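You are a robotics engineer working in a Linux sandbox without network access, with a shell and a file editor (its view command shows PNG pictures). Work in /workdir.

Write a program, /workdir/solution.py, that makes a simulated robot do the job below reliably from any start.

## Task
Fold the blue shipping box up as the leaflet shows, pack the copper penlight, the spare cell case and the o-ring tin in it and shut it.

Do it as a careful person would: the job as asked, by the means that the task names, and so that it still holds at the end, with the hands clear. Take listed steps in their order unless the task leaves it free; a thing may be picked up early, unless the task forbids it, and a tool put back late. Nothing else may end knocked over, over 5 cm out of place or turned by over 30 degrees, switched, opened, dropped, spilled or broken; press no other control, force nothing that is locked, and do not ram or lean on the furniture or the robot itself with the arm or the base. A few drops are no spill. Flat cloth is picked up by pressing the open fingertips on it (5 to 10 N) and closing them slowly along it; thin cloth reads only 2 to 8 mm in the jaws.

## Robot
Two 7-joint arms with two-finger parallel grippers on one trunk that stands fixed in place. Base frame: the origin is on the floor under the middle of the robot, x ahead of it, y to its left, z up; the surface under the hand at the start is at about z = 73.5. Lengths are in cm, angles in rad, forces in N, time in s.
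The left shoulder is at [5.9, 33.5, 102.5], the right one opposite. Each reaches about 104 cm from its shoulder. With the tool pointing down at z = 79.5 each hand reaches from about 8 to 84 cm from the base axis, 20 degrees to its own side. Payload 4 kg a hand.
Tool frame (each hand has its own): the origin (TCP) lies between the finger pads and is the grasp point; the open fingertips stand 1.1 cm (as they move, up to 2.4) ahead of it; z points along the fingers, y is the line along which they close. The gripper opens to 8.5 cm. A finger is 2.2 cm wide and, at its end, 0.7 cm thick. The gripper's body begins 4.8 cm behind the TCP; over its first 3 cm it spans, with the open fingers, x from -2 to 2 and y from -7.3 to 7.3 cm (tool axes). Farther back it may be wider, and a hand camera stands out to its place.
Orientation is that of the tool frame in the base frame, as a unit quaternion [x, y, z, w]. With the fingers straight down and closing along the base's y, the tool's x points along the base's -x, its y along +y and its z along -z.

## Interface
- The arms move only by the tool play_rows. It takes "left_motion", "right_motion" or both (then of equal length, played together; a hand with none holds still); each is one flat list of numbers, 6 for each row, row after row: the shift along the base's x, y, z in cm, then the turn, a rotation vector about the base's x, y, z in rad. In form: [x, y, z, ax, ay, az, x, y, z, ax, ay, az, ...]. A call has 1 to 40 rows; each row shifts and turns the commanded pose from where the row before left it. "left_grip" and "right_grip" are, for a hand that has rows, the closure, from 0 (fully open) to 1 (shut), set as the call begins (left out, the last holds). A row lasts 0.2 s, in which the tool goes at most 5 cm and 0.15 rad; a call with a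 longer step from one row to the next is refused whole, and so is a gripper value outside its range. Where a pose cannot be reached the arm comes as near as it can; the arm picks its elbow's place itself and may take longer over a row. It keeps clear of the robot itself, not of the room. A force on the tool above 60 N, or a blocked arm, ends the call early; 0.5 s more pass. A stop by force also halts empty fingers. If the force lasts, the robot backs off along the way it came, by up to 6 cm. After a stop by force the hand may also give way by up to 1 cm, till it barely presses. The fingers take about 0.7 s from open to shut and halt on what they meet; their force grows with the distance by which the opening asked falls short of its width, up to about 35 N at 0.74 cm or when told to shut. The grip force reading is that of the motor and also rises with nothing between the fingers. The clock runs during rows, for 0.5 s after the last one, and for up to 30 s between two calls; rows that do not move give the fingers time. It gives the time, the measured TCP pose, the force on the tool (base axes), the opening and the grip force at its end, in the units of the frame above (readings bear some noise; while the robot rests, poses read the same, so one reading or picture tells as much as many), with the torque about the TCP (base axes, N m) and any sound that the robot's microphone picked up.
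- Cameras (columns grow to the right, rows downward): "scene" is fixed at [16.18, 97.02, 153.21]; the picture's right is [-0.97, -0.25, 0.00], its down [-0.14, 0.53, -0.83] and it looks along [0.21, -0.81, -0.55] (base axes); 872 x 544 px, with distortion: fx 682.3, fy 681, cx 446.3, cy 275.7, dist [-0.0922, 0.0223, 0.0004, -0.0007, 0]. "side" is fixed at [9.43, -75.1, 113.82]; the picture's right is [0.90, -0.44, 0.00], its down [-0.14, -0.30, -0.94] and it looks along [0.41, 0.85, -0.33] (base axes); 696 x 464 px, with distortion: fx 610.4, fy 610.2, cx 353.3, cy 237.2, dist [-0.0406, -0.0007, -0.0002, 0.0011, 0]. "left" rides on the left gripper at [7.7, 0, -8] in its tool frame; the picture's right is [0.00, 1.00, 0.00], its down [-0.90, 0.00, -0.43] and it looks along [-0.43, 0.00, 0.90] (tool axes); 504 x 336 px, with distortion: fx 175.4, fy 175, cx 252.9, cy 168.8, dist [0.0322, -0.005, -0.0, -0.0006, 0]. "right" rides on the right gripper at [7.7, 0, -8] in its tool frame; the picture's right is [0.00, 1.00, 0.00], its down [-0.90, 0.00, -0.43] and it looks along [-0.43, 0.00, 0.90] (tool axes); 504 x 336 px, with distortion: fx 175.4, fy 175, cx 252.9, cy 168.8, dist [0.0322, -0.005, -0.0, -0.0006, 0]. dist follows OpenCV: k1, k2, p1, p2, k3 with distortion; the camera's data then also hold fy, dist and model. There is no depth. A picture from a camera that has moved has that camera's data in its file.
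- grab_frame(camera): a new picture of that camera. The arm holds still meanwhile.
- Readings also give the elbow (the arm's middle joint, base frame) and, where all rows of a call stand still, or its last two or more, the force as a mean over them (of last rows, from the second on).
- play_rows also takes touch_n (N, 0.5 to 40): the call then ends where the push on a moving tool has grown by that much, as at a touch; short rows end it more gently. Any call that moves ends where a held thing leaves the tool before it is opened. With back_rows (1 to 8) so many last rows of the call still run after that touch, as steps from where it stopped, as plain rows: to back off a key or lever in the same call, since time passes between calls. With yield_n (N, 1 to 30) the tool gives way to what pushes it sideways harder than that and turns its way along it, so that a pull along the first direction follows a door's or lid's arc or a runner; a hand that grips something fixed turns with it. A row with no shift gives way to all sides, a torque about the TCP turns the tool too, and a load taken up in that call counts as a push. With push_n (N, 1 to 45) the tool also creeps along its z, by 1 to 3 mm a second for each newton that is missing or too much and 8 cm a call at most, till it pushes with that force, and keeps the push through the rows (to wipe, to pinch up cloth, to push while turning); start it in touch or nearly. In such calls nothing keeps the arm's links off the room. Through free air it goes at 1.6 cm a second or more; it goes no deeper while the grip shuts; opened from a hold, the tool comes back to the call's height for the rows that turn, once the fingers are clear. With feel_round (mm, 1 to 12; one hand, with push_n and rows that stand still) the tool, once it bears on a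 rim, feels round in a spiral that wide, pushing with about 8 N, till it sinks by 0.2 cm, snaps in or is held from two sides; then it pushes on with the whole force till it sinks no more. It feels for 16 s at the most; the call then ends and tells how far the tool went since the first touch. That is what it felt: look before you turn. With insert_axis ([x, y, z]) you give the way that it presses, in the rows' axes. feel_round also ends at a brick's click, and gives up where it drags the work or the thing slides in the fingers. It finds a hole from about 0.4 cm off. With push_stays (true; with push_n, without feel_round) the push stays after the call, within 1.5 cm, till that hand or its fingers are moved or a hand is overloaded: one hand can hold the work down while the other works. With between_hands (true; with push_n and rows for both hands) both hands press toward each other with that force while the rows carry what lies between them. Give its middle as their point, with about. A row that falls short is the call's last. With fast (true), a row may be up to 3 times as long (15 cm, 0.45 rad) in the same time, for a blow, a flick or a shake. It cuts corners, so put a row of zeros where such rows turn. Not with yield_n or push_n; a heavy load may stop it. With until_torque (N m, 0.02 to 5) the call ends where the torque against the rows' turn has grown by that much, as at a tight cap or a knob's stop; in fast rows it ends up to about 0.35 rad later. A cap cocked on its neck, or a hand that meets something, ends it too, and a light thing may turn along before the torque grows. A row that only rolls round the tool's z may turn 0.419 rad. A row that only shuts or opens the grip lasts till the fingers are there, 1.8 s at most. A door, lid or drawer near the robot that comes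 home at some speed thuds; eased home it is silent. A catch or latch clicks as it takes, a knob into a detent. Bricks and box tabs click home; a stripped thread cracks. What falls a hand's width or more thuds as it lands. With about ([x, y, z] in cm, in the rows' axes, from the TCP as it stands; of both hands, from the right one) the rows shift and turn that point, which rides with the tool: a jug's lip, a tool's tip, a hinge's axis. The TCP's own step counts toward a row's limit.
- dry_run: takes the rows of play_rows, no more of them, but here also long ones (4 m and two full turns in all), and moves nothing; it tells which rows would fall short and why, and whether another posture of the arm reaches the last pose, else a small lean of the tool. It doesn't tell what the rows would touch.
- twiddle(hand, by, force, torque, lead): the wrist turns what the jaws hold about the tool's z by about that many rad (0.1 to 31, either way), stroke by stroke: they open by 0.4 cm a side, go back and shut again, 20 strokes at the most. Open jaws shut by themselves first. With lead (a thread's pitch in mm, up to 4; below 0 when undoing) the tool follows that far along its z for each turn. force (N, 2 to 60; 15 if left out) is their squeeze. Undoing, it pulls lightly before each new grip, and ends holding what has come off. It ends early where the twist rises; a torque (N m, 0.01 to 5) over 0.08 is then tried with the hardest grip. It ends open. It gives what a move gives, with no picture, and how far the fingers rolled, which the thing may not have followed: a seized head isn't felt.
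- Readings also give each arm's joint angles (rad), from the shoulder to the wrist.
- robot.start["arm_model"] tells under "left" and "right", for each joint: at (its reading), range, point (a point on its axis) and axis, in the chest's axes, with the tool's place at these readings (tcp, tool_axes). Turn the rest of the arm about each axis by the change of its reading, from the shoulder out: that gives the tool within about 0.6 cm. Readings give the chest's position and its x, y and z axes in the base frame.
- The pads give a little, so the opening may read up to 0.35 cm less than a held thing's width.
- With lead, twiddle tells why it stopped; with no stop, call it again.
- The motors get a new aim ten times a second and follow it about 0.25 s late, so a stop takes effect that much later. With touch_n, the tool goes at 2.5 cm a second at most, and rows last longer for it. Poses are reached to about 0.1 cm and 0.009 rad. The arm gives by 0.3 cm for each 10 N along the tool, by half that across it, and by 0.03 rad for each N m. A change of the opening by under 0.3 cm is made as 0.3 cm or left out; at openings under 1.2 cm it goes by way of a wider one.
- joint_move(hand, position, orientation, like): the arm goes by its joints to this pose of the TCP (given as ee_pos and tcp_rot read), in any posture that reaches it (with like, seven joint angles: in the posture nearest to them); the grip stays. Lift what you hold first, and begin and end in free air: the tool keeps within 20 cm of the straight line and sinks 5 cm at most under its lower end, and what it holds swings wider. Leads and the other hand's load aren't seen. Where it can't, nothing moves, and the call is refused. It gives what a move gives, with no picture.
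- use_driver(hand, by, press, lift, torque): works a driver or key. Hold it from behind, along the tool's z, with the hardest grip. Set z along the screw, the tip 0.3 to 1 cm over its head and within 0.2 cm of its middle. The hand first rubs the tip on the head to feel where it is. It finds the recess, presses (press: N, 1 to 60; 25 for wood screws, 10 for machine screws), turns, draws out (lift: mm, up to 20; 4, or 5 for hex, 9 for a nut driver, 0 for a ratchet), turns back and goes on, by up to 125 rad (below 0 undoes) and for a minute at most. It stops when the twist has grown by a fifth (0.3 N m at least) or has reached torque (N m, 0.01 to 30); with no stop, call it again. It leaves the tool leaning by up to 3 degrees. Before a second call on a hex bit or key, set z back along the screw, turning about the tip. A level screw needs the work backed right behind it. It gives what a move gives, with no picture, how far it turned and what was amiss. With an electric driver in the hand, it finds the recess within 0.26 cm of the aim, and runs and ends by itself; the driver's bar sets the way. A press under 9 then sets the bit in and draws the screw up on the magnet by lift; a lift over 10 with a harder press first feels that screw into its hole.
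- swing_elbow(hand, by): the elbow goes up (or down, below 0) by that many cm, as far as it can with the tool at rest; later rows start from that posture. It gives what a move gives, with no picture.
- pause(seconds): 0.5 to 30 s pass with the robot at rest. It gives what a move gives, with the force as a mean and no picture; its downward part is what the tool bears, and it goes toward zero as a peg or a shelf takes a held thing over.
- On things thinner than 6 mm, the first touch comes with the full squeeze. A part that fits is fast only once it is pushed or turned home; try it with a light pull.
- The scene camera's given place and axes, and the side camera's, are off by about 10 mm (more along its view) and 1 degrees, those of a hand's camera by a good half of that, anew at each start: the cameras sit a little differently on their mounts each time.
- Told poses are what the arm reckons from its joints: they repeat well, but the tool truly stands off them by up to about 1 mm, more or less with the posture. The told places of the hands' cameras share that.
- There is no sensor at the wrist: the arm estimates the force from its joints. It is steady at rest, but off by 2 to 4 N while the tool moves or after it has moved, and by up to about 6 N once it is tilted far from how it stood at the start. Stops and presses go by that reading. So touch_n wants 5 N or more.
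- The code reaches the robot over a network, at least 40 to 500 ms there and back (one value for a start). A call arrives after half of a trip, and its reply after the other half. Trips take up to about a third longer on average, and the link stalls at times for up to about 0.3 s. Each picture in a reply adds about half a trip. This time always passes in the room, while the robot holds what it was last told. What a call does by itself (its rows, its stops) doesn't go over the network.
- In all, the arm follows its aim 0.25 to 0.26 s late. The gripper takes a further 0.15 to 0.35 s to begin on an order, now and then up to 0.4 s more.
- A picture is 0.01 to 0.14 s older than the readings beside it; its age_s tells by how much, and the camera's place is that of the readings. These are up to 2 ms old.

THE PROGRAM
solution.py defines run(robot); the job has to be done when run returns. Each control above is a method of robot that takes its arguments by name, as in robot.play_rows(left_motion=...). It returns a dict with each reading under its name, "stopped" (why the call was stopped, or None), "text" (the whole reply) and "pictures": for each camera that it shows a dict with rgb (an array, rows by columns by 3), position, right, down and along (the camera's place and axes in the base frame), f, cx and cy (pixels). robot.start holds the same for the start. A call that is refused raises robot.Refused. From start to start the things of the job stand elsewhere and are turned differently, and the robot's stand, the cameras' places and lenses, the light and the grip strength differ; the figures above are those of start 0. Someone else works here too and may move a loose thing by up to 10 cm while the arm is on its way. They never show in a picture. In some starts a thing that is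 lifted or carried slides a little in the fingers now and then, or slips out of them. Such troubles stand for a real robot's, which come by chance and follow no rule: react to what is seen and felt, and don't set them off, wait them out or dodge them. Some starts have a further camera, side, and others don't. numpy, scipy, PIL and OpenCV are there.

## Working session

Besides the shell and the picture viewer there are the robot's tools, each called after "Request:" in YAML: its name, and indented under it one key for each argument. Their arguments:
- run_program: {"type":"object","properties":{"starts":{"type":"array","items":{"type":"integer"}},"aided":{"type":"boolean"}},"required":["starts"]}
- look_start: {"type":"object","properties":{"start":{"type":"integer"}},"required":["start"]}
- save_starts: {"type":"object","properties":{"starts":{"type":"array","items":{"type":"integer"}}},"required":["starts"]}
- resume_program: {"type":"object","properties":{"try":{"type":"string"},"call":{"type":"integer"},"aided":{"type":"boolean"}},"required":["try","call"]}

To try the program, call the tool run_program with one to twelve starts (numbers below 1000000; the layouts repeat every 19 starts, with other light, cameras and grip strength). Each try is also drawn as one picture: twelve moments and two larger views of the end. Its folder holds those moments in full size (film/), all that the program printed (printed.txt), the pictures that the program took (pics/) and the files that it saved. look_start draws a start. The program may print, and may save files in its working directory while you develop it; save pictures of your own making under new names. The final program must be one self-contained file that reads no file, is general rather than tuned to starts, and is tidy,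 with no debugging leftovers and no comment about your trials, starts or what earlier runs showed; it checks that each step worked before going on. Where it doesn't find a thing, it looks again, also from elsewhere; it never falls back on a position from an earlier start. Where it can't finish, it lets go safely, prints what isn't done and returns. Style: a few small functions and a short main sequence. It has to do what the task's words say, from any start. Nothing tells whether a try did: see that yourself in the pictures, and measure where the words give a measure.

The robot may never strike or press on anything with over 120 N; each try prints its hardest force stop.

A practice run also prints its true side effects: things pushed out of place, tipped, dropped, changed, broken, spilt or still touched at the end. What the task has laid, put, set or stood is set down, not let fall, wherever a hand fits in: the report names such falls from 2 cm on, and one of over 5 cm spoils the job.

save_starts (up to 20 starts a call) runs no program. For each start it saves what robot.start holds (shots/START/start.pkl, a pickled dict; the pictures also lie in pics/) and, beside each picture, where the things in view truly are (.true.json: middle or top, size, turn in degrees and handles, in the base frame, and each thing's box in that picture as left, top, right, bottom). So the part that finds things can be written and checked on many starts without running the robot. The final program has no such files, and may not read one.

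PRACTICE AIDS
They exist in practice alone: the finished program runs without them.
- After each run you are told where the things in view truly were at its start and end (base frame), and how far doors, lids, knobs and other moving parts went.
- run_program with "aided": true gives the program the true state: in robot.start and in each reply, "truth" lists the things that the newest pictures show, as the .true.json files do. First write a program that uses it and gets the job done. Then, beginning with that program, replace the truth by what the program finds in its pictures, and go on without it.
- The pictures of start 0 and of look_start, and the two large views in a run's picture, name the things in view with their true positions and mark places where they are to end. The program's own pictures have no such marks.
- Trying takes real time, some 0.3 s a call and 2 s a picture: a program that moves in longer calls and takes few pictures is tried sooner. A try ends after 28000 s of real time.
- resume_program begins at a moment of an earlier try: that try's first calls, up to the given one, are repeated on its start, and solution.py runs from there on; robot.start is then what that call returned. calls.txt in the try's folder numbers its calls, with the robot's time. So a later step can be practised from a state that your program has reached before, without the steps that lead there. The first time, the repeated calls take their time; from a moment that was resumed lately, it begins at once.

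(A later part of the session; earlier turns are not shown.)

View /workdir/runs/098_start260/film.png

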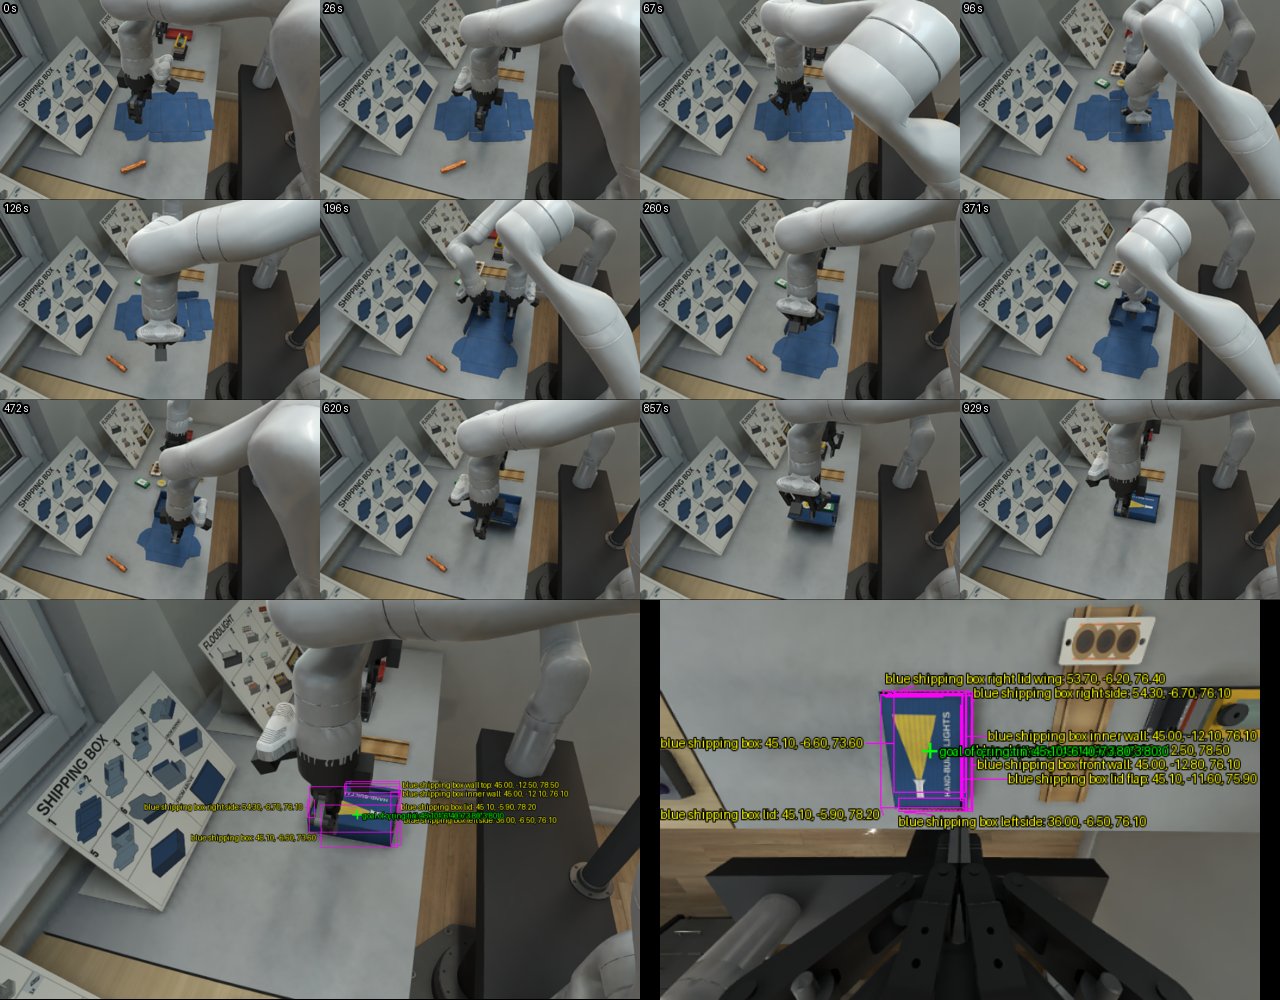

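Request:
run_program:
  starts: [267,268,269,270,271,272,273,274,275]

```text
start 267: the program ran to its end; ended at 911 s after 357 calls; force stops 0; side effects: none; picture: runs/099_start267/film.png
truly, at the start (base frame, cm): blue shipping box middle [40.0, 2.0, 73.6], turned -66.0 degrees; copper penlight middle [50.3, 24.7, 74.5], turned -78.0 degrees; blue shipping box inside top [40.1, 2.1, 73.8], turned -66.0 degrees; spare cell case middle [54.3, -20.0, 74.4], turned -41.0 degrees; o-ring tin middle [34.1, -19.3, 74.4], turned 94.0 degrees; blue shipping box left lid wing middle [51.2, 18.4, 73.6], turned to 0.0 degrees (shut 90.0, open 0.0); blue shipping box left back ear middle [43.1, 16.0, 73.6], turned to 0.0 degrees (shut 90.0, open 0.0); blue shipping box lid middle [55.2, 8.7, 73.6], turned to -0.0 degrees (shut 90.0, open 0.0); yellow fuse middle [45.5, 39.5, 75.6], turned -90.0 degrees; blue shipping box lid flap middle [62.1, 11.8, 73.6], turned to 0.0 degrees (shut 90.0, open 0.0); blue shipping box back wall middle [47.8, 5.5, 73.6], turned to -0.0 degrees (shut 90.0, open 0.0); lamp thumb nut middle [41.5, -45.0, 82.3], turned -90.0 degrees; blue shipping box left side middle [35.3, 12.6, 73.6], turned to 0.0 degrees (shut 90.0, open 0.0); fuse stand middle [45.5, 39.5, 74.2], turned -90.0 degrees; burnt board middle [50.5, -31.5, 74.9], turned -90.0 degrees; pack cell middle [32.6, 40.8, 77.1], turned -90.0 degrees
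truly, at the end (base frame, cm): blue shipping box middle [41.5, -7.5, 73.6], turned 1.0 degrees; copper penlight middle [40.0, -3.6, 74.8], turned -90.0 degrees; blue shipping box inside top [41.5, -7.4, 73.8], turned 1.0 degrees; spare cell case middle [38.4, -8.8, 74.7], turned -89.0 degrees; o-ring tin middle [46.7, -7.8, 74.7], turned 36.0 degrees; blue shipping box wall top middle [41.7, -13.4, 78.5], turned to 86.6 degrees (shut 90.0, open 0.0); blue shipping box lid middle [41.5, -6.8, 78.2], turned to 95.3 degrees (shut 90.0, open 0.0); blue shipping box inner wall middle [41.7, -13.0, 76.1], turned to 92.5 degrees (shut 90.0, open 0.0); blue shipping box front wall middle [41.7, -13.7, 76.1], turned to 89.4 degrees (shut 90.0, open 0.0); blue shipping box lid flap middle [41.7, -12.6, 75.9], turned to 84.4 degrees (shut 90.0, open 0.0); blue shipping box left front ear middle [35.5, -13.5, 76.0], turned to 89.6 degrees (shut 90.0, open 0.0); blue shipping box right front ear middle [47.9, -13.2, 76.0], turned to 89.6 degrees (shut 90.0, open 0.0); blue shipping box left lid wing middle [32.9, -7.2, 76.4], turned to 94.0 degrees (shut 90.0, open 0.0); blue shipping box left side middle [32.4, -7.8, 76.1], turned to 90.1 degrees (shut 90.0, open 0.0); blue shipping box right lid wing middle [50.1, -6.8, 76.4], turned to 93.5 degrees (shut 90.0, open 0.0); blue shipping box right side middle [50.7, -7.3, 76.1], turned to 90.2 degrees (shut 90.0, open 0.0)
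truly, parts that move: blue shipping box left lid wing turns from 90 (shut) to 0 (open) degrees: 0 at the start, 0 to 166.2 on the way, 94 at the end; blue shipping box left back ear turns from 90 (shut) to 0 (open) degrees: 0 at the start, -17.6 to 158.9 on the way, 90 at the end; blue shipping box lid turns from 90 (shut) to 0 (open) degrees: -0 at the start, -0.1 to 95.3 on the way, 95.3 at the end; blue shipping box lid flap turns from 90 (shut) to 0 (open) degrees: 0 at the start, 0 to 123.5 on the way, 84.4 at the end; blue shipping box back wall turns from 90 (shut) to 0 (open) degrees: -0 at the start, -0.7 to 90.6 on the way, 87.6 at the end; blue shipping box left side turns from 90 (shut) to 0 (open) degrees: 0 at the start, 0 to 142.4 on the way, 90.1 at the end; blue shipping box left front ear turns from 90 (shut) to 0 (open) degrees: -0 at the start, -17.7 to 158.3 on the way, 89.6 at the end; blue shipping box front wall turns from 90 (shut) to 0 (open) degrees: -0 at the start, -0.1 to 92.4 on the way, 89.4 at the end

start 268: the program ran to its end; ended at 885 s after 350 calls; force stops 0; side effects: none; picture: runs/099_start268/film.png
truly, at the start (base frame, cm): blue shipping box middle [45.0, 3.7, 73.6], turned -72.0 degrees; copper penlight middle [53.7, 27.1, 74.5], turned -29.0 degrees; blue shipping box inside top [45.1, 3.8, 73.8], turned -72.0 degrees; spare cell case middle [52.5, -16.0, 74.4], turned -167.0 degrees; o-ring tin middle [31.8, -19.7, 74.4], turned 166.0 degrees; burnt board middle [55.5, -31.5, 74.9], turned -90.0 degrees; blue shipping box right side middle [48.6, -7.3, 73.6], turned to 0.0 degrees (shut 90.0, open 0.0); ribbed parts rest middle [45.0, -31.5, 74.1], turned -90.0 degrees; blue shipping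 box right front ear middle [40.2, -10.0, 73.6], turned to -0.0 degrees (shut 90.0, open 0.0); blue shipping box right back ear middle [56.7, -4.6, 73.6], turned to 0.0 degrees (shut 90.0, open 0.0); blue shipping box left back ear middle [49.5, 17.3, 73.6], turned to 0.0 degrees (shut 90.0, open 0.0); blue shipping box left lid wing middle [57.8, 18.9, 73.6], turned to 0.0 degrees (shut 90.0, open 0.0); lamp thumb nut middle [46.5, -45.0, 82.3], turned -90.0 degrees; blue shipping box left side middle [41.4, 14.7, 73.6], turned to 0.0 degrees (shut 90.0, open 0.0); blue shipping box back wall middle [53.1, 6.4, 73.6], turned to -0.0 degrees (shut 90.0, open 0.0); blue shipping box lid middle [60.8, 8.9, 73.6], turned to -0.0 degrees (shut 90.0, open 0.0)
truly, at the end (base frame, cm): blue shipping box middle [43.6, -6.8, 73.6], turned -1.0 degrees; copper penlight middle [41.9, -2.9, 74.8], turned 84.0 degrees; blue shipping box inside top [43.6, -6.7, 73.8], turned -1.0 degrees; spare cell case middle [39.9, -7.9, 74.7], turned 89.0 degrees; blue shipping box wall top middle [43.5, -12.7, 78.5], turned to 87.3 degrees (shut 90.0, open 0.0); blue shipping box lid middle [43.6, -6.1, 78.3], turned to 94.2 degrees (shut 90.0, open 0.0); blue shipping box lid flap middle [43.5, -11.9, 76.1], turned to 85.5 degrees (shut 90.0, open 0.0); blue shipping box inner wall middle [43.5, -12.3, 76.1], turned to 91.9 degrees (shut 90.0, open 0.0); blue shipping box front wall middle [43.5, -13.0, 76.1], turned to 89.4 degrees (shut 90.0, open 0.0); blue shipping box left front ear middle [37.2, -12.6, 76.1], turned to 89.6 degrees (shut 90.0, open 0.0); blue shipping box right front ear middle [49.7, -12.8, 76.1], turned to 89.6 degrees (shut 90.0, open 0.0); blue shipping box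 left lid wing middle [35.0, -6.3, 76.5], turned to 93.1 degrees (shut 90.0, open 0.0); blue shipping box right lid wing middle [52.2, -6.5, 76.5], turned to 92.0 degrees (shut 90.0, open 0.0); blue shipping box left side middle [34.4, -6.7, 76.1], turned to 89.6 degrees (shut 90.0, open 0.0); blue shipping box right side middle [52.7, -7.0, 76.1], turned to 89.6 degrees (shut 90.0, open 0.0); blue shipping box back wall middle [43.6, -0.6, 76.1], turned to 87.5 degrees (shut 90.0, open 0.0)
truly, parts that move: blue shipping box right side turns from 90 (shut) to 0 (open) degrees: 0 at the start, 0 to 142.6 on the way, 89.6 at the end; blue shipping box right front ear turns from 90 (shut) to 0 (open) degrees: -0 at the start, -18.4 to 159.7 on the way, 89.6 at the end; blue shipping box right back ear turns from 90 (shut) to 0 (open) degrees: 0 at the start, -18.3 to 157.9 on the way, 85.7 at the end; blue shipping box left back ear turns from 90 (shut) to 0 (open) degrees: 0 at the start, -19.6 to 157.5 on the way, 90 at the end; blue shipping box left lid wing turns from 90 (shut) to 0 (open) degrees: 0 at the start, 0 to 165.1 on the way, 93.1 at the end; blue shipping box left side turns from 90 (shut) to 0 (open) degrees: 0 at the start, 0 to 143.1 on the way, 89.6 at the end; blue shipping box back wall turns from 90 (shut) to 0 (open) degrees: -0 at the start, -0.5 to 90.6 on the way, 87.5 at the end; blue shipping box lid turns from 90 (shut) to 0 (open) degrees: -0 at the start, -0.3 to 94.2 on the way, 94.2 at the end

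start 269: the program ran to its end; ended at 919 s after 378 calls; force stops 0; side effects: none; picture: runs/099_start269/film.png
truly, at the start (base frame, cm): blue shipping box middle [46.7, -9.8, 73.6], turned 77.0 degrees; copper penlight middle [43.6, 12.9, 74.5], turned -69.0 degrees; blue shipping box inside top [46.5, -9.7, 73.8], turned 77.0 degrees; spare cell case middle [52.5, -34.2, 74.4], turned -34.0 degrees; o-ring tin middle [29.0, -25.5, 74.4], turned -114.0 degrees; burnt board middle [50.5, -46.5, 74.9], turned -90.0 degrees; lamp thumb nut middle [41.5, -60.0, 82.3], turned -90.0 degrees; blue shipping box right back ear middle [41.0, 3.4, 73.6], turned to 0.0 degrees (shut 90.0, open 0.0); ribbed parts rest middle [40.0, -46.5, 74.1], turned -90.0 degrees; leaflet middle [72.4, -65.0, 86.8], turned -90.0 degrees; blue shipping box right lid wing middle [32.6, 4.2, 73.6], turned to 0.0 degrees (shut 90.0, open 0.0); blue shipping box back wall middle [38.3, -7.8, 73.6], turned to -0.0 degrees (shut 90.0, open 0.0); blue shipping box lid middle [30.5, -6.1, 73.6], turned to -0.0 degrees (shut 90.0, open 0.0); front frame middle [41.5, -65.0, 81.1], turned -90.0 degrees; blue shipping box right side middle [49.3, 1.5, 73.6], turned to 0.0 degrees (shut 90.0, open 0.0); cover pane middle [41.5, -65.0, 80.4], turned -90.0 degrees
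truly, at the end (base frame, cm): blue shipping box middle [40.4, -21.0, 73.6], turned -1.0 degrees; copper penlight middle [39.0, -17.1, 74.8], turned -94.0 degrees; blue shipping box inside top [40.4, -20.8, 73.8], turned -1.0 degrees; spare cell case middle [37.1, -22.1, 74.7], turned -91.0 degrees; o-ring tin middle [45.2, -21.4, 74.7], turned -77.0 degrees; blue shipping box wall top middle [40.3, -26.9, 78.5], turned to 88.1 degrees (shut 90.0, open 0.0); blue shipping box lid middle [40.4, -20.3, 78.1], turned to 95.5 degrees (shut 90.0, open 0.0); blue shipping box inner wall middle [40.3, -26.5, 76.1], turned to 91.0 degrees (shut 90.0, open 0.0); blue shipping box front wall middle [40.3, -27.2, 76.1], turned to 89.4 degrees (shut 90.0, open 0.0); blue shipping box lid flap middle [40.3, -26.0, 75.9], turned to 84.1 degrees (shut 90.0, open 0.0); blue shipping box right front ear middle [46.5, -27.0, 76.1], turned to 89.6 degrees (shut 90.0, open 0.0); blue shipping box left front ear middle [34.1, -26.7, 76.1], turned to 89.6 degrees (shut 90.0, open 0.0); blue shipping box right lid wing middle [49.0, -20.7, 76.4], turned to 93.1 degrees (shut 90.0, open 0.0); blue shipping box left lid wing middle [31.9, -20.3, 76.4], turned to 95.6 degrees (shut 90.0, open 0.0); blue shipping box right side middle [49.6, -21.2, 76.1], turned to 89.8 degrees (shut 90.0, open 0.0); blue shipping box left side middle [31.3, -20.8, 76.1], turned to 90.0 degrees (shut 90.0, open 0.0)
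truly, parts that move: blue shipping box right back ear turns from 90 (shut) to 0 (open) degrees: 0 at the start, -18.8 to 160.3 on the way, 90 at the end; blue shipping box right lid wing turns from 90 (shut) to 0 (open) degrees: 0 at the start, 0 to 165.3 on the way, 93.1 at the end; blue shipping box back wall turns from 90 (shut) to 0 (open) degrees: -0 at the start, -0.5 to 90.5 on the way, 87.6 at the end; blue shipping box lid turns from 90 (shut) to 0 (open) degrees: -0 at the start, -0.3 to 95.5 on the way, 95.5 at the end; blue shipping box right side turns from 90 (shut) to 0 (open) degrees: 0 at the start, 0 to 142.8 on the way, 89.8 at the end; blue shipping box left front ear turns from 90 (shut) to 0 (open) degrees: -0 at the start, -20.5 to 159.3 on the way, 89.6 at the end; blue shipping box left side turns from 90 (shut) to 0 (open) degrees: 0 at the start, 0 to 143.4 on the way, 90 at the end; blue shipping box left back ear turns from 90 (shut) to 0 (open) degrees: 0 at the start, -20.5 to 157.6 on the way, 85.9 at the end

start 270: the program ran to its end; ended at 854 s after 349 calls; force stops 0; side effects: none; picture: runs/099_start270/film.png
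truly, at the start (base frame, cm): blue shipping box middle [46.2, 1.9, 73.6], turned -94.0 degrees; copper penlight middle [34.2, 19.3, 74.5], turned -62.0 degrees; blue shipping box inside top [46.4, 1.9, 73.8], turned -94.0 degrees; spare cell case middle [56.2, -22.8, 74.4], turned -79.0 degrees; o-ring tin middle [38.6, -18.1, 74.4], turned 132.0 degrees; blue shipping box left back ear middle [55.5, 12.8, 73.6], turned to 0.0 degrees (shut 90.0, open 0.0); blue shipping box left side middle [47.0, 13.4, 73.6], turned to 0.0 degrees (shut 90.0, open 0.0); blue shipping box right back ear middle [53.9, -10.2, 73.6], turned to 0.0 degrees (shut 90.0, open 0.0); blue shipping box right side middle [45.4, -9.6, 73.6], turned to 0.0 degrees (shut 90.0, open 0.0); blue shipping box left lid wing middle [63.8, 11.1, 73.6], turned to 0.0 degrees (shut 90.0, open 0.0); blue shipping box left front ear middle [38.3, 14.0, 73.6], turned to -0.0 degrees (shut 90.0, open 0.0); burnt board middle [55.5, -36.5, 74.9], turned -90.0 degrees; yellow fuse middle [50.5, 34.5, 75.6], turned -90.0 degrees; blue shipping box right lid wing middle [62.3, -9.7, 73.6], turned to 0.0 degrees (shut 90.0, open 0.0); ribbed parts rest middle [45.0, -36.5, 74.1], turned -90.0 degrees; blue shipping box back wall middle [54.7, 1.3, 73.6], turned to -0.0 degrees (shut 90.0, open 0.0)
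truly, at the end (base frame, cm): blue shipping box middle [43.5, 9.9, 73.6], turned -178.0 degrees; copper penlight middle [42.1, 6.2, 74.8], turned -83.0 degrees; blue shipping box inside top [43.5, 9.7, 73.8], turned -178.0 degrees; spare cell case middle [39.9, 11.0, 74.7], turned -88.0 degrees; o-ring tin middle [48.3, 10.4, 74.7], turned 103.0 degrees; blue shipping box wall top middle [43.3, 15.7, 78.5], turned to 87.8 degrees (shut 90.0, open 0.0); blue shipping box lid middle [43.5, 9.2, 78.2], turned to 94.9 degrees (shut 90.0, open 0.0); blue shipping box inner wall middle [43.3, 15.3, 76.1], turned to 91.4 degrees (shut 90.0, open 0.0); blue shipping box front wall middle [43.3, 16.1, 76.1], turned to 89.4 degrees (shut 90.0, open 0.0); blue shipping box lid flap middle [43.3, 14.9, 76.0], turned to 84.8 degrees (shut 90.0, open 0.0); blue shipping box left front ear middle [49.5, 15.9, 76.0], turned to 89.6 degrees (shut 90.0, open 0.0); blue shipping box right front ear middle [37.1, 15.5, 76.1], turned to 89.6 degrees (shut 90.0, open 0.0); blue shipping box left lid wing middle [52.1, 9.7, 76.4], turned to 92.7 degrees (shut 90.0, open 0.0); blue shipping box right lid wing middle [35.0, 9.1, 76.4], turned to 95.5 degrees (shut 90.0, open 0.0); blue shipping box left side middle [52.6, 10.2, 76.1], turned to 90.1 degrees (shut 90.0, open 0.0); blue shipping box right side middle [34.4, 9.6, 76.1], turned to 90.0 degrees (shut 90.0, open 0.0)
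truly, parts that move: blue shipping box left back ear turns from 90 (shut) to 0 (open) degrees: 0 at the start, -19 to 157.5 on the way, 87.5 at the end; blue shipping box left side turns from 90 (shut) to 0 (open) degrees: 0 at the start, 0 to 142.9 on the way, 90.1 at the end; blue shipping box right back ear turns from 90 (shut) to 0 (open) degrees: 0 at the start, -17.8 to 159.1 on the way, 90 at the end; blue shipping box right side turns from 90 (shut) to 0 (open) degrees: 0 at the start, 0 to 142.5 on the way, 90 at the end; blue shipping box left lid wing turns from 90 (shut) to 0 (open) degrees: 0 at the start, 0 to 164.7 on the way, 92.7 at the end; blue shipping box left front ear turns from 90 (shut) to 0 (open) degrees: -0 at the start, -19 to 157.7 on the way, 89.6 at the end; blue shipping box right lid wing turns from 90 (shut) to 0 (open) degrees: 0 at the start, 0 to 169.2 on the way, 95.5 at the end; blue shipping box back wall turns from 90 (shut) to 0 (open) degrees: -0 at the start, -0.9 to 90.6 on the way, 87.6 at the end

start 271: the program ran to its end; ended at 885 s after 334 calls; force stops 0; side effects: none; picture: runs/099_start271/film.png
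truly, at the start (base frame, cm): blue shipping box middle [42.8, -4.8, 73.6], turned -75.0 degrees; copper penlight middle [61.4, 17.9, 74.5], turned -121.0 degrees; blue shipping box inside top [43.0, -4.8, 73.8], turned -75.0 degrees; spare cell case middle [61.0, -19.6, 74.4], turned -129.0 degrees; o-ring tin middle [51.7, -23.5, 74.4], turned 76.0 degrees; burnt board middle [55.5, -36.5, 74.9], turned -90.0 degrees; lamp thumb nut middle [46.5, -50.0, 82.3], turned -90.0 degrees; ribbed parts rest middle [45.0, -36.5, 74.1], turned -90.0 degrees; blue shipping box left lid wing middle [56.5, 9.6, 73.6], turned to 0.0 degrees (shut 90.0, open 0.0); blue shipping box left back ear middle [48.1, 8.5, 73.6], turned to 0.0 degrees (shut 90.0, open 0.0); blue shipping box right back ear middle [54.0, -13.8, 73.6], turned to 0.0 degrees (shut 90.0, open 0.0); blue shipping box right side middle [45.8, -16.0, 73.6], turned to 0.0 degrees (shut 90.0, open 0.0); blue shipping box lid middle [58.9, -0.6, 73.6], turned to -0.0 degrees (shut 90.0, open 0.0); blue shipping box back wall middle [51.1, -2.7, 73.6], turned to -0.0 degrees (shut 90.0, open 0.0); blue shipping box left side middle [39.9, 6.4, 73.6], turned to 0.0 degrees (shut 90.0, open 0.0); blue shipping box right lid wing middle [61.8, -10.7, 73.6], turned to 0.0 degrees (shut 90.0, open 0.0)
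truly, at the end (base frame, cm): blue shipping box middle [43.9, -11.9, 73.6], turned 0.0 degrees; copper penlight middle [42.2, -8.1, 74.8], turned -96.0 degrees; blue shipping box inside top [43.9, -11.7, 73.8], turned 0.0 degrees; spare cell case middle [40.5, -13.0, 74.7], turned -89.0 degrees; o-ring tin middle [48.9, -12.1, 74.7], turned 1.0 degrees; blue shipping box wall top middle [43.9, -17.8, 78.5], turned to 88.1 degrees (shut 90.0, open 0.0); blue shipping box lid middle [43.9, -11.2, 78.2], turned to 95.2 degrees (shut 90.0, open 0.0); blue shipping box inner wall middle [43.9, -17.4, 76.1], turned to 91.1 degrees (shut 90.0, open 0.0); blue shipping box front wall middle [43.9, -18.1, 76.1], turned to 89.4 degrees (shut 90.0, open 0.0); blue shipping box lid flap middle [43.9, -16.9, 75.9], turned to 84.5 degrees (shut 90.0, open 0.0); blue shipping box left front ear middle [37.7, -17.7, 76.0], turned to 89.6 degrees (shut 90.0, open 0.0); blue shipping box right front ear middle [50.2, -17.7, 76.0], turned to 89.6 degrees (shut 90.0, open 0.0); blue shipping box left lid wing middle [35.4, -11.4, 76.4], turned to 93.7 degrees (shut 90.0, open 0.0); blue shipping box right lid wing middle [52.5, -11.4, 76.4], turned to 94.8 degrees (shut 90.0, open 0.0); blue shipping box left side middle [34.8, -11.9, 76.1], turned to 90.1 degrees (shut 90.0, open 0.0); blue shipping box right side middle [53.1, -11.9, 76.1], turned to 90.1 degrees (shut 90.0, open 0.0)
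truly, parts that move: blue shipping box left lid wing turns from 90 (shut) to 0 (open) degrees: 0 at the start, 0 to 165.1 on the way, 93.7 at the end; blue shipping box left back ear turns from 90 (shut) to 0 (open) degrees: 0 at the start, -21.7 to 158.2 on the way, 90 at the end; blue shipping box right back ear turns from 90 (shut) to 0 (open) degrees: 0 at the start, -22.3 to 156.2 on the way, 85.9 at the end; blue shipping box right side turns from 90 (shut) to 0 (open) degrees: 0 at the start, 0 to 144.1 on the way, 90.1 at the end; blue shipping box lid turns from 90 (shut) to 0 (open) degrees: -0 at the start, -0.2 to 95.2 on the way, 95.2 at the end; blue shipping box back wall turns from 90 (shut) to 0 (open) degrees: -0 at the start, -0.7 to 90.5 on the way, 87.6 at the end; blue shipping box left side turns from 90 (shut) to 0 (open) degrees: 0 at the start, 0 to 143.9 on the way, 90.1 at the end; blue shipping box right lid wing turns from 90 (shut) to 0 (open) degrees: 0 at the start, 0 to 167.7 on the way, 94.8 at the end

start 272: the program ran to its end; ended at 915 s after 352 calls; force stops 0; side effects: none; picture: runs/099_start272/film.png
truly, at the start (base frame, cm): blue shipping box middle [50.8, 3.2, 73.6], turned -123.0 degrees; copper penlight middle [56.7, 22.5, 74.5], turned 31.0 degrees; blue shipping box inside top [51.0, 3.1, 73.8], turned -123.0 degrees; spare cell case middle [55.0, -21.2, 74.4], turned 101.0 degrees; o-ring tin middle [69.7, -28.1, 74.4], turned 164.0 degrees; lamp thumb nut middle [51.5, -50.0, 82.3], turned -90.0 degrees; ribbed parts rest middle [50.0, -36.5, 74.1], turned -90.0 degrees; burnt board middle [60.5, -36.5, 74.9], turned -90.0 degrees; blue shipping box right lid wing middle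 [59.3, -14.7, 73.6], turned to 0.0 degrees (shut 90.0, open 0.0); blue shipping box right back ear middle [51.7, -11.1, 73.6], turned to 0.0 degrees (shut 90.0, open 0.0); blue shipping box wall top middle [41.3, 9.4, 73.6], turned to -0.0 degrees (shut 90.0, open 0.0); blue shipping box inner wall middle [39.1, 10.8, 73.6], turned to -0.0 degrees (shut 90.0, open 0.0); blue shipping box left front ear middle [49.7, 17.7, 73.6], turned to -0.0 degrees (shut 90.0, open 0.0); blue shipping box front wall middle [43.6, 7.9, 73.6], turned to -0.0 degrees (shut 90.0, open 0.0); front frame middle [51.5, -55.0, 81.1], turned -90.0 degrees; cover pane middle [51.5, -55.0, 80.4], turned -90.0 degrees
truly, at the end (base frame, cm): blue shipping box middle [45.3, 10.3, 73.6], turned -178.0 degrees; copper penlight middle [43.6, 6.3, 74.8], turned 99.0 degrees; blue shipping box inside top [45.4, 10.2, 73.8], turned -178.0 degrees; spare cell case middle [41.8, 11.2, 74.7], turned 92.0 degrees; o-ring tin middle [50.2, 11.0, 74.7], turned 91.0 degrees; blue shipping box wall top middle [45.2, 16.2, 78.5], turned to 88.3 degrees (shut 90.0, open 0.0); blue shipping box lid middle [45.4, 9.6, 78.2], turned to 95.1 degrees (shut 90.0, open 0.0); blue shipping box inner wall middle [45.2, 15.8, 76.1], turned to 90.8 degrees (shut 90.0, open 0.0); blue shipping box front wall middle [45.1, 16.5, 76.1], turned to 89.4 degrees (shut 90.0, open 0.0); blue shipping box lid flap middle [45.2, 15.4, 76.0], turned to 84.5 degrees (shut 90.0, open 0.0); blue shipping box left front ear middle [51.4, 16.4, 76.0], turned to 89.6 degrees (shut 90.0, open 0.0); blue shipping box right front ear middle [38.9, 16.0, 76.0], turned to 89.6 degrees (shut 90.0, open 0.0); blue shipping box left lid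 wing middle [54.0, 10.1, 76.4], turned to 92.7 degrees (shut 90.0, open 0.0); blue shipping box right lid wing middle [36.8, 9.6, 76.4], turned to 93.8 degrees (shut 90.0, open 0.0); blue shipping box left side middle [54.5, 10.6, 76.1], turned to 90.1 degrees (shut 90.0, open 0.0); blue shipping box right side middle [36.2, 10.0, 76.1], turned to 90.1 degrees (shut 90.0, open 0.0)
truly, parts that move: blue shipping box right lid wing turns from 90 (shut) to 0 (open) degrees: 0 at the start, 0 to 165.4 on the way, 93.8 at the end; blue shipping box right back ear turns from 90 (shut) to 0 (open) degrees: 0 at the start, -19.6 to 158.9 on the way, 90 at the end; blue shipping box wall top turns from 90 (shut) to 0 (open) degrees: -0 at the start, -0 to 90.8 on the way, 88.3 at the end; blue shipping box inner wall turns from 90 (shut) to 0 (open) degrees: -0 at the start, -0 to 138.7 on the way, 90.8 at the end; blue shipping box left front ear turns from 90 (shut) to 0 (open) degrees: -0 at the start, -18.5 to 158.8 on the way, 89.6 at the end; blue shipping box front wall turns from 90 (shut) to 0 (open) degrees: -0 at the start, -0 to 91.5 on the way, 89.4 at the end; blue shipping box right front ear turns from 90 (shut) to 0 (open) degrees: -0 at the start, -19.7 to 157.4 on the way, 89.6 at the end; blue shipping box right side turns from 90 (shut) to 0 (open) degrees: 0 at the start, 0 to 143.1 on the way, 90.1 at the end
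fold a side up: the spare cell case slipped out

start 273: the program ran to its end; ended at 841 s after 339 calls; force stops 0; side effects: none; picture: runs/099_start273/film.png
truly, at the start (base frame, cm): blue shipping box middle [44.4, -1.7, 73.6], turned -91.0 degrees; copper penlight middle [54.6, 16.9, 74.5], turned 6.0 degrees; blue shipping box inside top [44.5, -1.7, 73.8], turned -91.0 degrees; spare cell case middle [58.6, -24.8, 74.4], turned -50.0 degrees; o-ring tin middle [32.0, -28.5, 74.4], turned -46.0 degrees; blue shipping box left back ear middle [53.1, 9.7, 73.6], turned to 0.0 degrees (shut 90.0, open 0.0); burnt board middle [55.5, -41.5, 74.9], turned -90.0 degrees; blue shipping box left side middle [44.6, 9.9, 73.6], turned to 0.0 degrees (shut 90.0, open 0.0); ribbed parts rest middle [45.0, -41.5, 74.1], turned -90.0 degrees; yellow fuse middle [50.5, 29.5, 75.6], turned -90.0 degrees; blue shipping box left lid wing middle [61.5, 8.4, 73.6], turned to 0.0 degrees (shut 90.0, open 0.0); lamp thumb nut middle [46.5, -55.0, 82.3], turned -90.0 degrees; fuse stand middle [50.5, 29.5, 74.2], turned -90.0 degrees; blue shipping box back wall middle [52.9, -1.9, 73.6], turned to -0.0 degrees (shut 90.0, open 0.0); blue shipping box left front ear middle [35.9, 10.0, 73.6], turned to -0.0 degrees (shut 90.0, open 0.0); pack cell middle [37.6, 30.8, 77.1], turned -90.0 degrees
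truly, at the end (base frame, cm): blue shipping box middle [43.7, 4.2, 73.6], turned -179.0 degrees; copper penlight middle [41.8, 0.5, 74.8], turned 92.0 degrees; blue shipping box inside top [43.7, 4.1, 73.8], turned -179.0 degrees; spare cell case middle [40.3, 5.4, 74.7], turned -90.0 degrees; o-ring tin middle [48.6, 4.5, 74.7], turned -76.0 degrees; blue shipping box wall top middle [43.6, 10.1, 78.5], turned to 87.6 degrees (shut 90.0, open 0.0); blue shipping box lid middle [43.7, 3.5, 78.2], turned to 95.4 degrees (shut 90.0, open 0.0); blue shipping box inner wall middle [43.6, 9.7, 76.1], turned to 91.5 degrees (shut 90.0, open 0.0); blue shipping box front wall middle [43.6, 10.4, 76.1], turned to 89.4 degrees (shut 90.0, open 0.0); blue shipping box lid flap middle [43.6, 9.3, 75.9], turned to 84.3 degrees (shut 90.0, open 0.0); blue shipping box left front ear middle [49.8, 10.2, 76.0], turned to 89.6 degrees (shut 90.0, open 0.0); blue shipping box right front ear middle [37.4, 10.0, 76.1], turned to 89.6 degrees (shut 90.0, open 0.0); blue shipping box left lid wing middle [52.3, 3.8, 76.4], turned to 92.1 degrees (shut 90.0, open 0.0); blue shipping box right lid wing middle [35.1, 3.6, 76.4], turned to 93.7 degrees (shut 90.0, open 0.0); blue shipping box left side middle [52.8, 4.4, 76.1], turned to 90.2 degrees (shut 90.0, open 0.0); blue shipping box right side middle [34.6, 4.1, 76.1], turned to 90.0 degrees (shut 90.0, open 0.0)
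truly, parts that move: blue shipping box left back ear turns from 90 (shut) to 0 (open) degrees: 0 at the start, -21.3 to 159.6 on the way, 86.7 at the end; blue shipping box left side turns from 90 (shut) to 0 (open) degrees: 0 at the start, 0 to 143.7 on the way, 90.2 at the end; blue shipping box left lid wing turns from 90 (shut) to 0 (open) degrees: 0 at the start, 0 to 163.4 on the way, 92.1 at the end; blue shipping box back wall turns from 90 (shut) to 0 (open) degrees: -0 at the start, -0.8 to 90.5 on the way, 87.6 at the end; blue shipping box left front ear turns from 90 (shut) to 0 (open) degrees: -0 at the start, -21.4 to 158.8 on the way, 89.6 at the end; blue shipping box right back ear turns from 90 (shut) to 0 (open) degrees: 0 at the start, -17.6 to 157 on the way, 90 at the end; blue shipping box right side turns from 90 (shut) to 0 (open) degrees: 0 at the start, 0 to 142.4 on the way, 90 at the end; blue shipping box right front ear turns from 90 (shut) to 0 (open) degrees: -0 at the start, -17.6 to 159.1 on the way, 89.6 at the end

start 274: the program ran to its end; ended at 845 s after 341 calls; force stops 0; side effects: none; picture: runs/099_start274/film.png
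truly, at the start (base frame, cm): blue shipping box middle [36.0, 1.2, 73.6], turned -93.0 degrees; copper penlight middle [51.9, 26.6, 74.5], turned -28.0 degrees; blue shipping box inside top [36.2, 1.1, 73.8], turned -93.0 degrees; spare cell case middle [53.7, -16.6, 74.4], turned 51.0 degrees; o-ring tin middle [25.7, -17.3, 74.4], turned -113.0 degrees; burnt board middle [50.5, -31.5, 74.9], turned -90.0 degrees; lamp thumb nut middle [41.5, -45.0, 82.3], turned -90.0 degrees; ribbed parts rest middle [40.0, -31.5, 74.1], turned -90.0 degrees; yellow fuse middle [45.5, 39.5, 75.6], turned -90.0 degrees; blue shipping box right lid wing middle [52.4, -10.1, 73.6], turned to 0.0 degrees (shut 90.0, open 0.0); blue shipping box left back ear middle [45.1, 12.3, 73.6], turned to 0.0 degrees (shut 90.0, open 0.0); front frame middle [41.5, -50.0, 81.1], turned -90.0 degrees; leaflet middle [72.4, -50.0, 86.8], turned -90.0 degrees; blue shipping box left lid wing middle [53.4, 10.8, 73.6], turned to 0.0 degrees (shut 90.0, open 0.0); cover pane middle [41.5, -50.0, 80.4], turned -90.0 degrees; fuse stand middle [45.5, 39.5, 74.2], turned -90.0 degrees
truly, at the end (base frame, cm): blue shipping box middle [39.4, 14.4, 73.6], turned -178.0 degrees; copper penlight middle [37.6, 10.5, 74.8], turned 92.0 degrees; blue shipping box inside top [39.4, 14.2, 73.8], turned -178.0 degrees; spare cell case middle [36.0, 15.4, 74.7], turned 92.0 degrees; o-ring tin middle [44.3, 14.7, 74.7], turned -81.0 degrees; blue shipping box wall top middle [39.2, 20.3, 78.5], turned to 88.0 degrees (shut 90.0, open 0.0); blue shipping box lid middle [39.4, 13.7, 78.2], turned to 95.0 degrees (shut 90.0, open 0.0); blue shipping box inner wall middle [39.2, 19.9, 76.1], turned to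 91.1 degrees (shut 90.0, open 0.0); blue shipping box front wall middle [39.2, 20.6, 76.1], turned to 89.4 degrees (shut 90.0, open 0.0); blue shipping box lid flap middle [39.2, 19.4, 76.0], turned to 84.7 degrees (shut 90.0, open 0.0); blue shipping box left front ear middle [45.4, 20.4, 76.0], turned to 89.6 degrees (shut 90.0, open 0.0); blue shipping box right front ear middle [33.0, 20.1, 76.1], turned to 89.6 degrees (shut 90.0, open 0.0); blue shipping box left lid wing middle [48.0, 14.2, 76.4], turned to 93.9 degrees (shut 90.0, open 0.0); blue shipping box right lid wing middle [30.8, 13.7, 76.4], turned to 94.1 degrees (shut 90.0, open 0.0); blue shipping box left side middle [48.5, 14.7, 76.1], turned to 90.1 degrees (shut 90.0, open 0.0); blue shipping box right side middle [30.3, 14.1, 76.1], turned to 90.0 degrees (shut 90.0, open 0.0)
truly, parts that move: blue shipping box right lid wing turns from 90 (shut) to 0 (open) degrees: 0 at the start, 0 to 166.1 on the way, 94.1 at the end; blue shipping box left back ear turns from 90 (shut) to 0 (open) degrees: 0 at the start, -23.9 to 157.7 on the way, 85.9 at the end; blue shipping box left lid wing turns from 90 (shut) to 0 (open) degrees: 0 at the start, 0 to 166.8 on the way, 93.9 at the end; blue shipping box left side turns from 90 (shut) to 0 (open) degrees: 0 at the start, 0 to 144.7 on the way, 90.1 at the end; blue shipping box right back ear turns from 90 (shut) to 0 (open) degrees: 0 at the start, -19.4 to 158.3 on the way, 90 at the end; blue shipping box right side turns from 90 (shut) to 0 (open) degrees: 0 at the start, 0 to 143 on the way, 90 at the end; blue shipping box left front ear turns from 90 (shut) to 0 (open) degrees: -0 at the start, -24 to 160.5 on the way, 89.6 at the end; blue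 shipping box back wall turns from 90 (shut) to 0 (open) degrees: -0 at the start, -0.7 to 90.6 on the way, 87.5 at the end

start 275: the program ran to its end; ended at 838 s after 347 calls; force stops 0; side effects: none; picture: runs/099_start275/film.png
truly, at the start (base frame, cm): blue shipping box middle [48.8, 2.3, 73.6], turned -72.0 degrees; copper penlight middle [53.4, 26.4, 74.5], turned -86.0 degrees; blue shipping box inside top [49.0, 2.3, 73.8], turned -72.0 degrees; spare cell case middle [64.1, -13.1, 74.4], turned 112.0 degrees; o-ring tin middle [50.8, -17.8, 74.4], turned 174.0 degrees; blue shipping box left back ear middle [53.4, 15.8, 73.6], turned to 0.0 degrees (shut 90.0, open 0.0); blue shipping box left side middle [45.3, 13.3, 73.6], turned to 0.0 degrees (shut 90.0, open 0.0); blue shipping box left lid wing middle [61.7, 17.4, 73.6], turned to 0.0 degrees (shut 90.0, open 0.0); pack cell middle [47.6, 40.8, 77.1], turned -90.0 degrees; blue shipping box right front ear middle [44.0, -11.4, 73.6], turned to -0.0 degrees (shut 90.0, open 0.0); blue shipping box right side middle [52.3, -8.8, 73.6], turned to 0.0 degrees (shut 90.0, open 0.0); blue shipping box left front ear middle [36.9, 10.6, 73.6], turned to -0.0 degrees (shut 90.0, open 0.0); pack cell middle [43.4, 40.8, 77.1], turned -90.0 degrees; blue shipping box back wall middle [57.0, 4.9, 73.6], turned to -0.0 degrees (shut 90.0, open 0.0); ribbed parts rest middle [55.0, -31.5, 74.1], turned -90.0 degrees; yellow fuse middle [60.5, 39.5, 75.6], turned -90.0 degrees
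truly, at the end (base frame, cm): blue shipping box middle [47.5, -7.4, 73.6], turned 0.0 degrees; copper penlight middle [45.9, -3.7, 74.8], turned -92.0 degrees; blue shipping box inside top [47.5, -7.2, 73.8], turned 0.0 degrees; spare cell case middle [44.1, -8.7, 74.7], turned 91.0 degrees; o-ring tin middle [52.5, -7.7, 74.7], turned 146.0 degrees; blue shipping box wall top middle [47.5, -13.3, 78.5], turned to 88.1 degrees (shut 90.0, open 0.0); blue shipping box lid middle [47.4, -6.7, 78.2], turned to 95.3 degrees (shut 90.0, open 0.0); blue shipping box inner wall middle [47.5, -12.9, 76.1], turned to 91.0 degrees (shut 90.0, open 0.0); blue shipping box front wall middle [47.5, -13.6, 76.1], turned to 89.4 degrees (shut 90.0, open 0.0); blue shipping box lid flap middle [47.5, -12.4, 75.9], turned to 84.3 degrees (shut 90.0, open 0.0); blue shipping box left front ear middle [41.3, -13.3, 76.0], turned to 89.6 degrees (shut 90.0, open 0.0); blue shipping box right front ear middle [53.7, -13.2, 76.1], turned to 89.6 degrees (shut 90.0, open 0.0); blue shipping box left lid wing middle [38.8, -6.9, 76.4], turned to 93.2 degrees (shut 90.0, open 0.0); blue shipping box right lid wing middle [56.1, -6.9, 76.4], turned to 92.8 degrees (shut 90.0, open 0.0); blue shipping box left side middle [38.3, -7.4, 76.1], turned to 90.1 degrees (shut 90.0, open 0.0); blue shipping box right side middle [56.6, -7.4, 76.1], turned to 90.0 degrees (shut 90.0, open 0.0)
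truly, parts that move: blue shipping box left back ear turns from 90 (shut) to 0 (open) degrees: 0 at the start, -20.9 to 157 on the way, 85.9 at the end; blue shipping box left side turns from 90 (shut) to 0 (open) degrees: 0 at the start, 0 to 143.6 on the way, 90.1 at the end; blue shipping box left lid wing turns from 90 (shut) to 0 (open) degrees: 0 at the start, 0 to 165.2 on the way, 93.2 at the end; blue shipping box right front ear turns from 90 (shut) to 0 (open) degrees: -0 at the start, -18.3 to 159.1 on the way, 89.6 at the end; blue shipping box right side turns from 90 (shut) to 0 (open) degrees: 0 at the start, 0 to 142.6 on the way, 90 at the end; blue shipping box left front ear turns from 90 (shut) to 0 (open) degrees: -0 at the start, -20.9 to 157.7 on the way, 89.6 at the end; blue shipping box back wall turns from 90 (shut) to 0 (open) degrees: -0 at the start, -0.7 to 90.5 on the way, 87.6 at the end; blue shipping box right back ear turns from 90 (shut) to 0 (open) degrees: 0 at the start, -18.2 to 159.5 on the way, 86.6 at the end
```

```bash
cd /workdir && for s in 268 272; do echo == $s; cat runs/099_start$s/printed.txt; ls runs/099_start$s; ls runs/099_start$s/pics | grep png | tail -22 | tr '\n' ' '; echo; done; for s in 267 269 270 271 273 274 275; do echo == $s; cat runs/099_start$s/printed.txt; done; grep -n -i "thud\|left the\|leaves\|slip" runs/099_start*/calls.txt runs/098_start*/calls.txt | cut -c1-260 | head -20; cat mont.py | head -30
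```

```text
== 268
calls.txt
film
film.png
pics
printed.txt
solution.py
290_right.png 294_left.png 304_left.png 305_right.png 310_left.png 321_left.png 326_left.png 330_left.png 331_right.png 336_right.png 344_right.png 349_right.png 352_left.png 353_right.png 357_right.png 365_right.png 370_right.png 374_left.png 375_right.png 379_left.png 399_left.png 400_right.png 
== 272
fold a side up: the spare cell case slipped out
calls.txt
film
film.png
pics
printed.txt
solution.py
290_right.png 294_right.png 304_left.png 305_right.png 310_left.png 318_left.png 323_left.png 326_left.png 327_right.png 331_right.png 343_right.png 348_right.png 351_left.png 352_right.png 357_right.png 368_right.png 373_right.png 376_left.png 377_right.png 382_right.png 401_left.png 402_right.png 
== 267
== 269
== 270
== 271
== 273
== 274
== 275
import sys
from PIL import Image
# usage: mont.py out cols scale rot files...
out,cols,sc,rot=sys.argv[1],int(sys.argv[2]),float(sys.argv[3]),int(sys.argv[4])
ims=[Image.open(f).convert('RGB') for f in sys.argv[5:]]
ims=[m.rotate(rot,expand=True).resize((int(m.width*sc),int(m.height*sc)),Image.LANCZOS) for m in ims]
w=max(m.width for m in ims);h=max(m.height for m in ims)
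W=Image.new('RGB',(w*cols,h*((len(ims)+cols-1)//cols)))
for i,m in enumerate(ims): W.paste(m,(i%cols*w,i//cols*h))
W.save(out)
```

```bash
cd /workdir && sed -n '/^def run/,$p' solution.py; grep -n "slipped out" solution.py; grep -n "^def " solution.py | tail -40
```

```text
def run(robot):
    rig = Rig(robot)
    try:
        survey(rig)
        fold_up(rig)
        for thing in THINGS * 2:
            if not packed(rig, thing):
                attempt(rig, f'pack the {thing.name}', partial(pack, rig, thing), partial(packed, rig, thing), {})
        attempt(rig, 'shut the lid', partial(shut, rig), partial(is_shut, rig), {'back': 88, 'lid': 92})
    except (Failed, robot.Refused) as trouble:
        print(f'The box is not packed and shut: {trouble}')
        with suppress(Failed, robot.Refused):
            rig.move({arm: [arm.raised(20)] for arm in rig.arms})
734:            raise Failed(f'the {thing.name} slipped out')
689:def holds(arm, thing):
693:def let_go(arm, width):
698:def lower(arm, height):
706:def pick_up(rig, thing):
730:def carry(rig, arm, thing, path, boxed=False):
762:def sideways_path(rig):
775:def work_area(rig):
789:def in_the_way(rig):
795:def put_aside(rig, thing):
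806:def side_arm(rig, s):
811:def slide_card(rig, path):
834:def arrange(rig):
850:def pressing(x, y, camera, lean, top=CARD):
855:def sunk(rig, arm, pose, depth):
860:def begin(rig, arm, start, press, depth=1.7):
898:def lift_edge(arm, hinge, length):
905:def crease(rig, arm, press, hinge, length, over, seconds=3, lean=0):
916:def fold_side(rig, s):
923:def fold_ear(rig, s, e):
936:def crease_inner_wall(rig):
944:def raise_front_wall(rig):
969:def lock_tabs(rig):
991:def seat_tabs(rig):
1002:def steady(rig, start):
1007:def lid_point(folds, distance, outside=0):
1015:def on_lid(folds, distance, lean):
1020:def lid_folds(rig):
1027:def raise_back_wall(rig):
1037:def fold_wing(rig, s):
1065:def fold_flap(rig):
1080:def way_round(rig, arm):
1091:def in_tray(rig, thing, margin=0):
1098:def packed(rig, thing):
1102:def pack(rig, thing):
1108:def shut(rig):
1137:def is_shut(rig):
1143:def attempt(rig, what, step, good, expected):
1156:def fold(rig, what, step, expected, least=None):
1165:def fold_up(rig):
1179:def run(robot):
```

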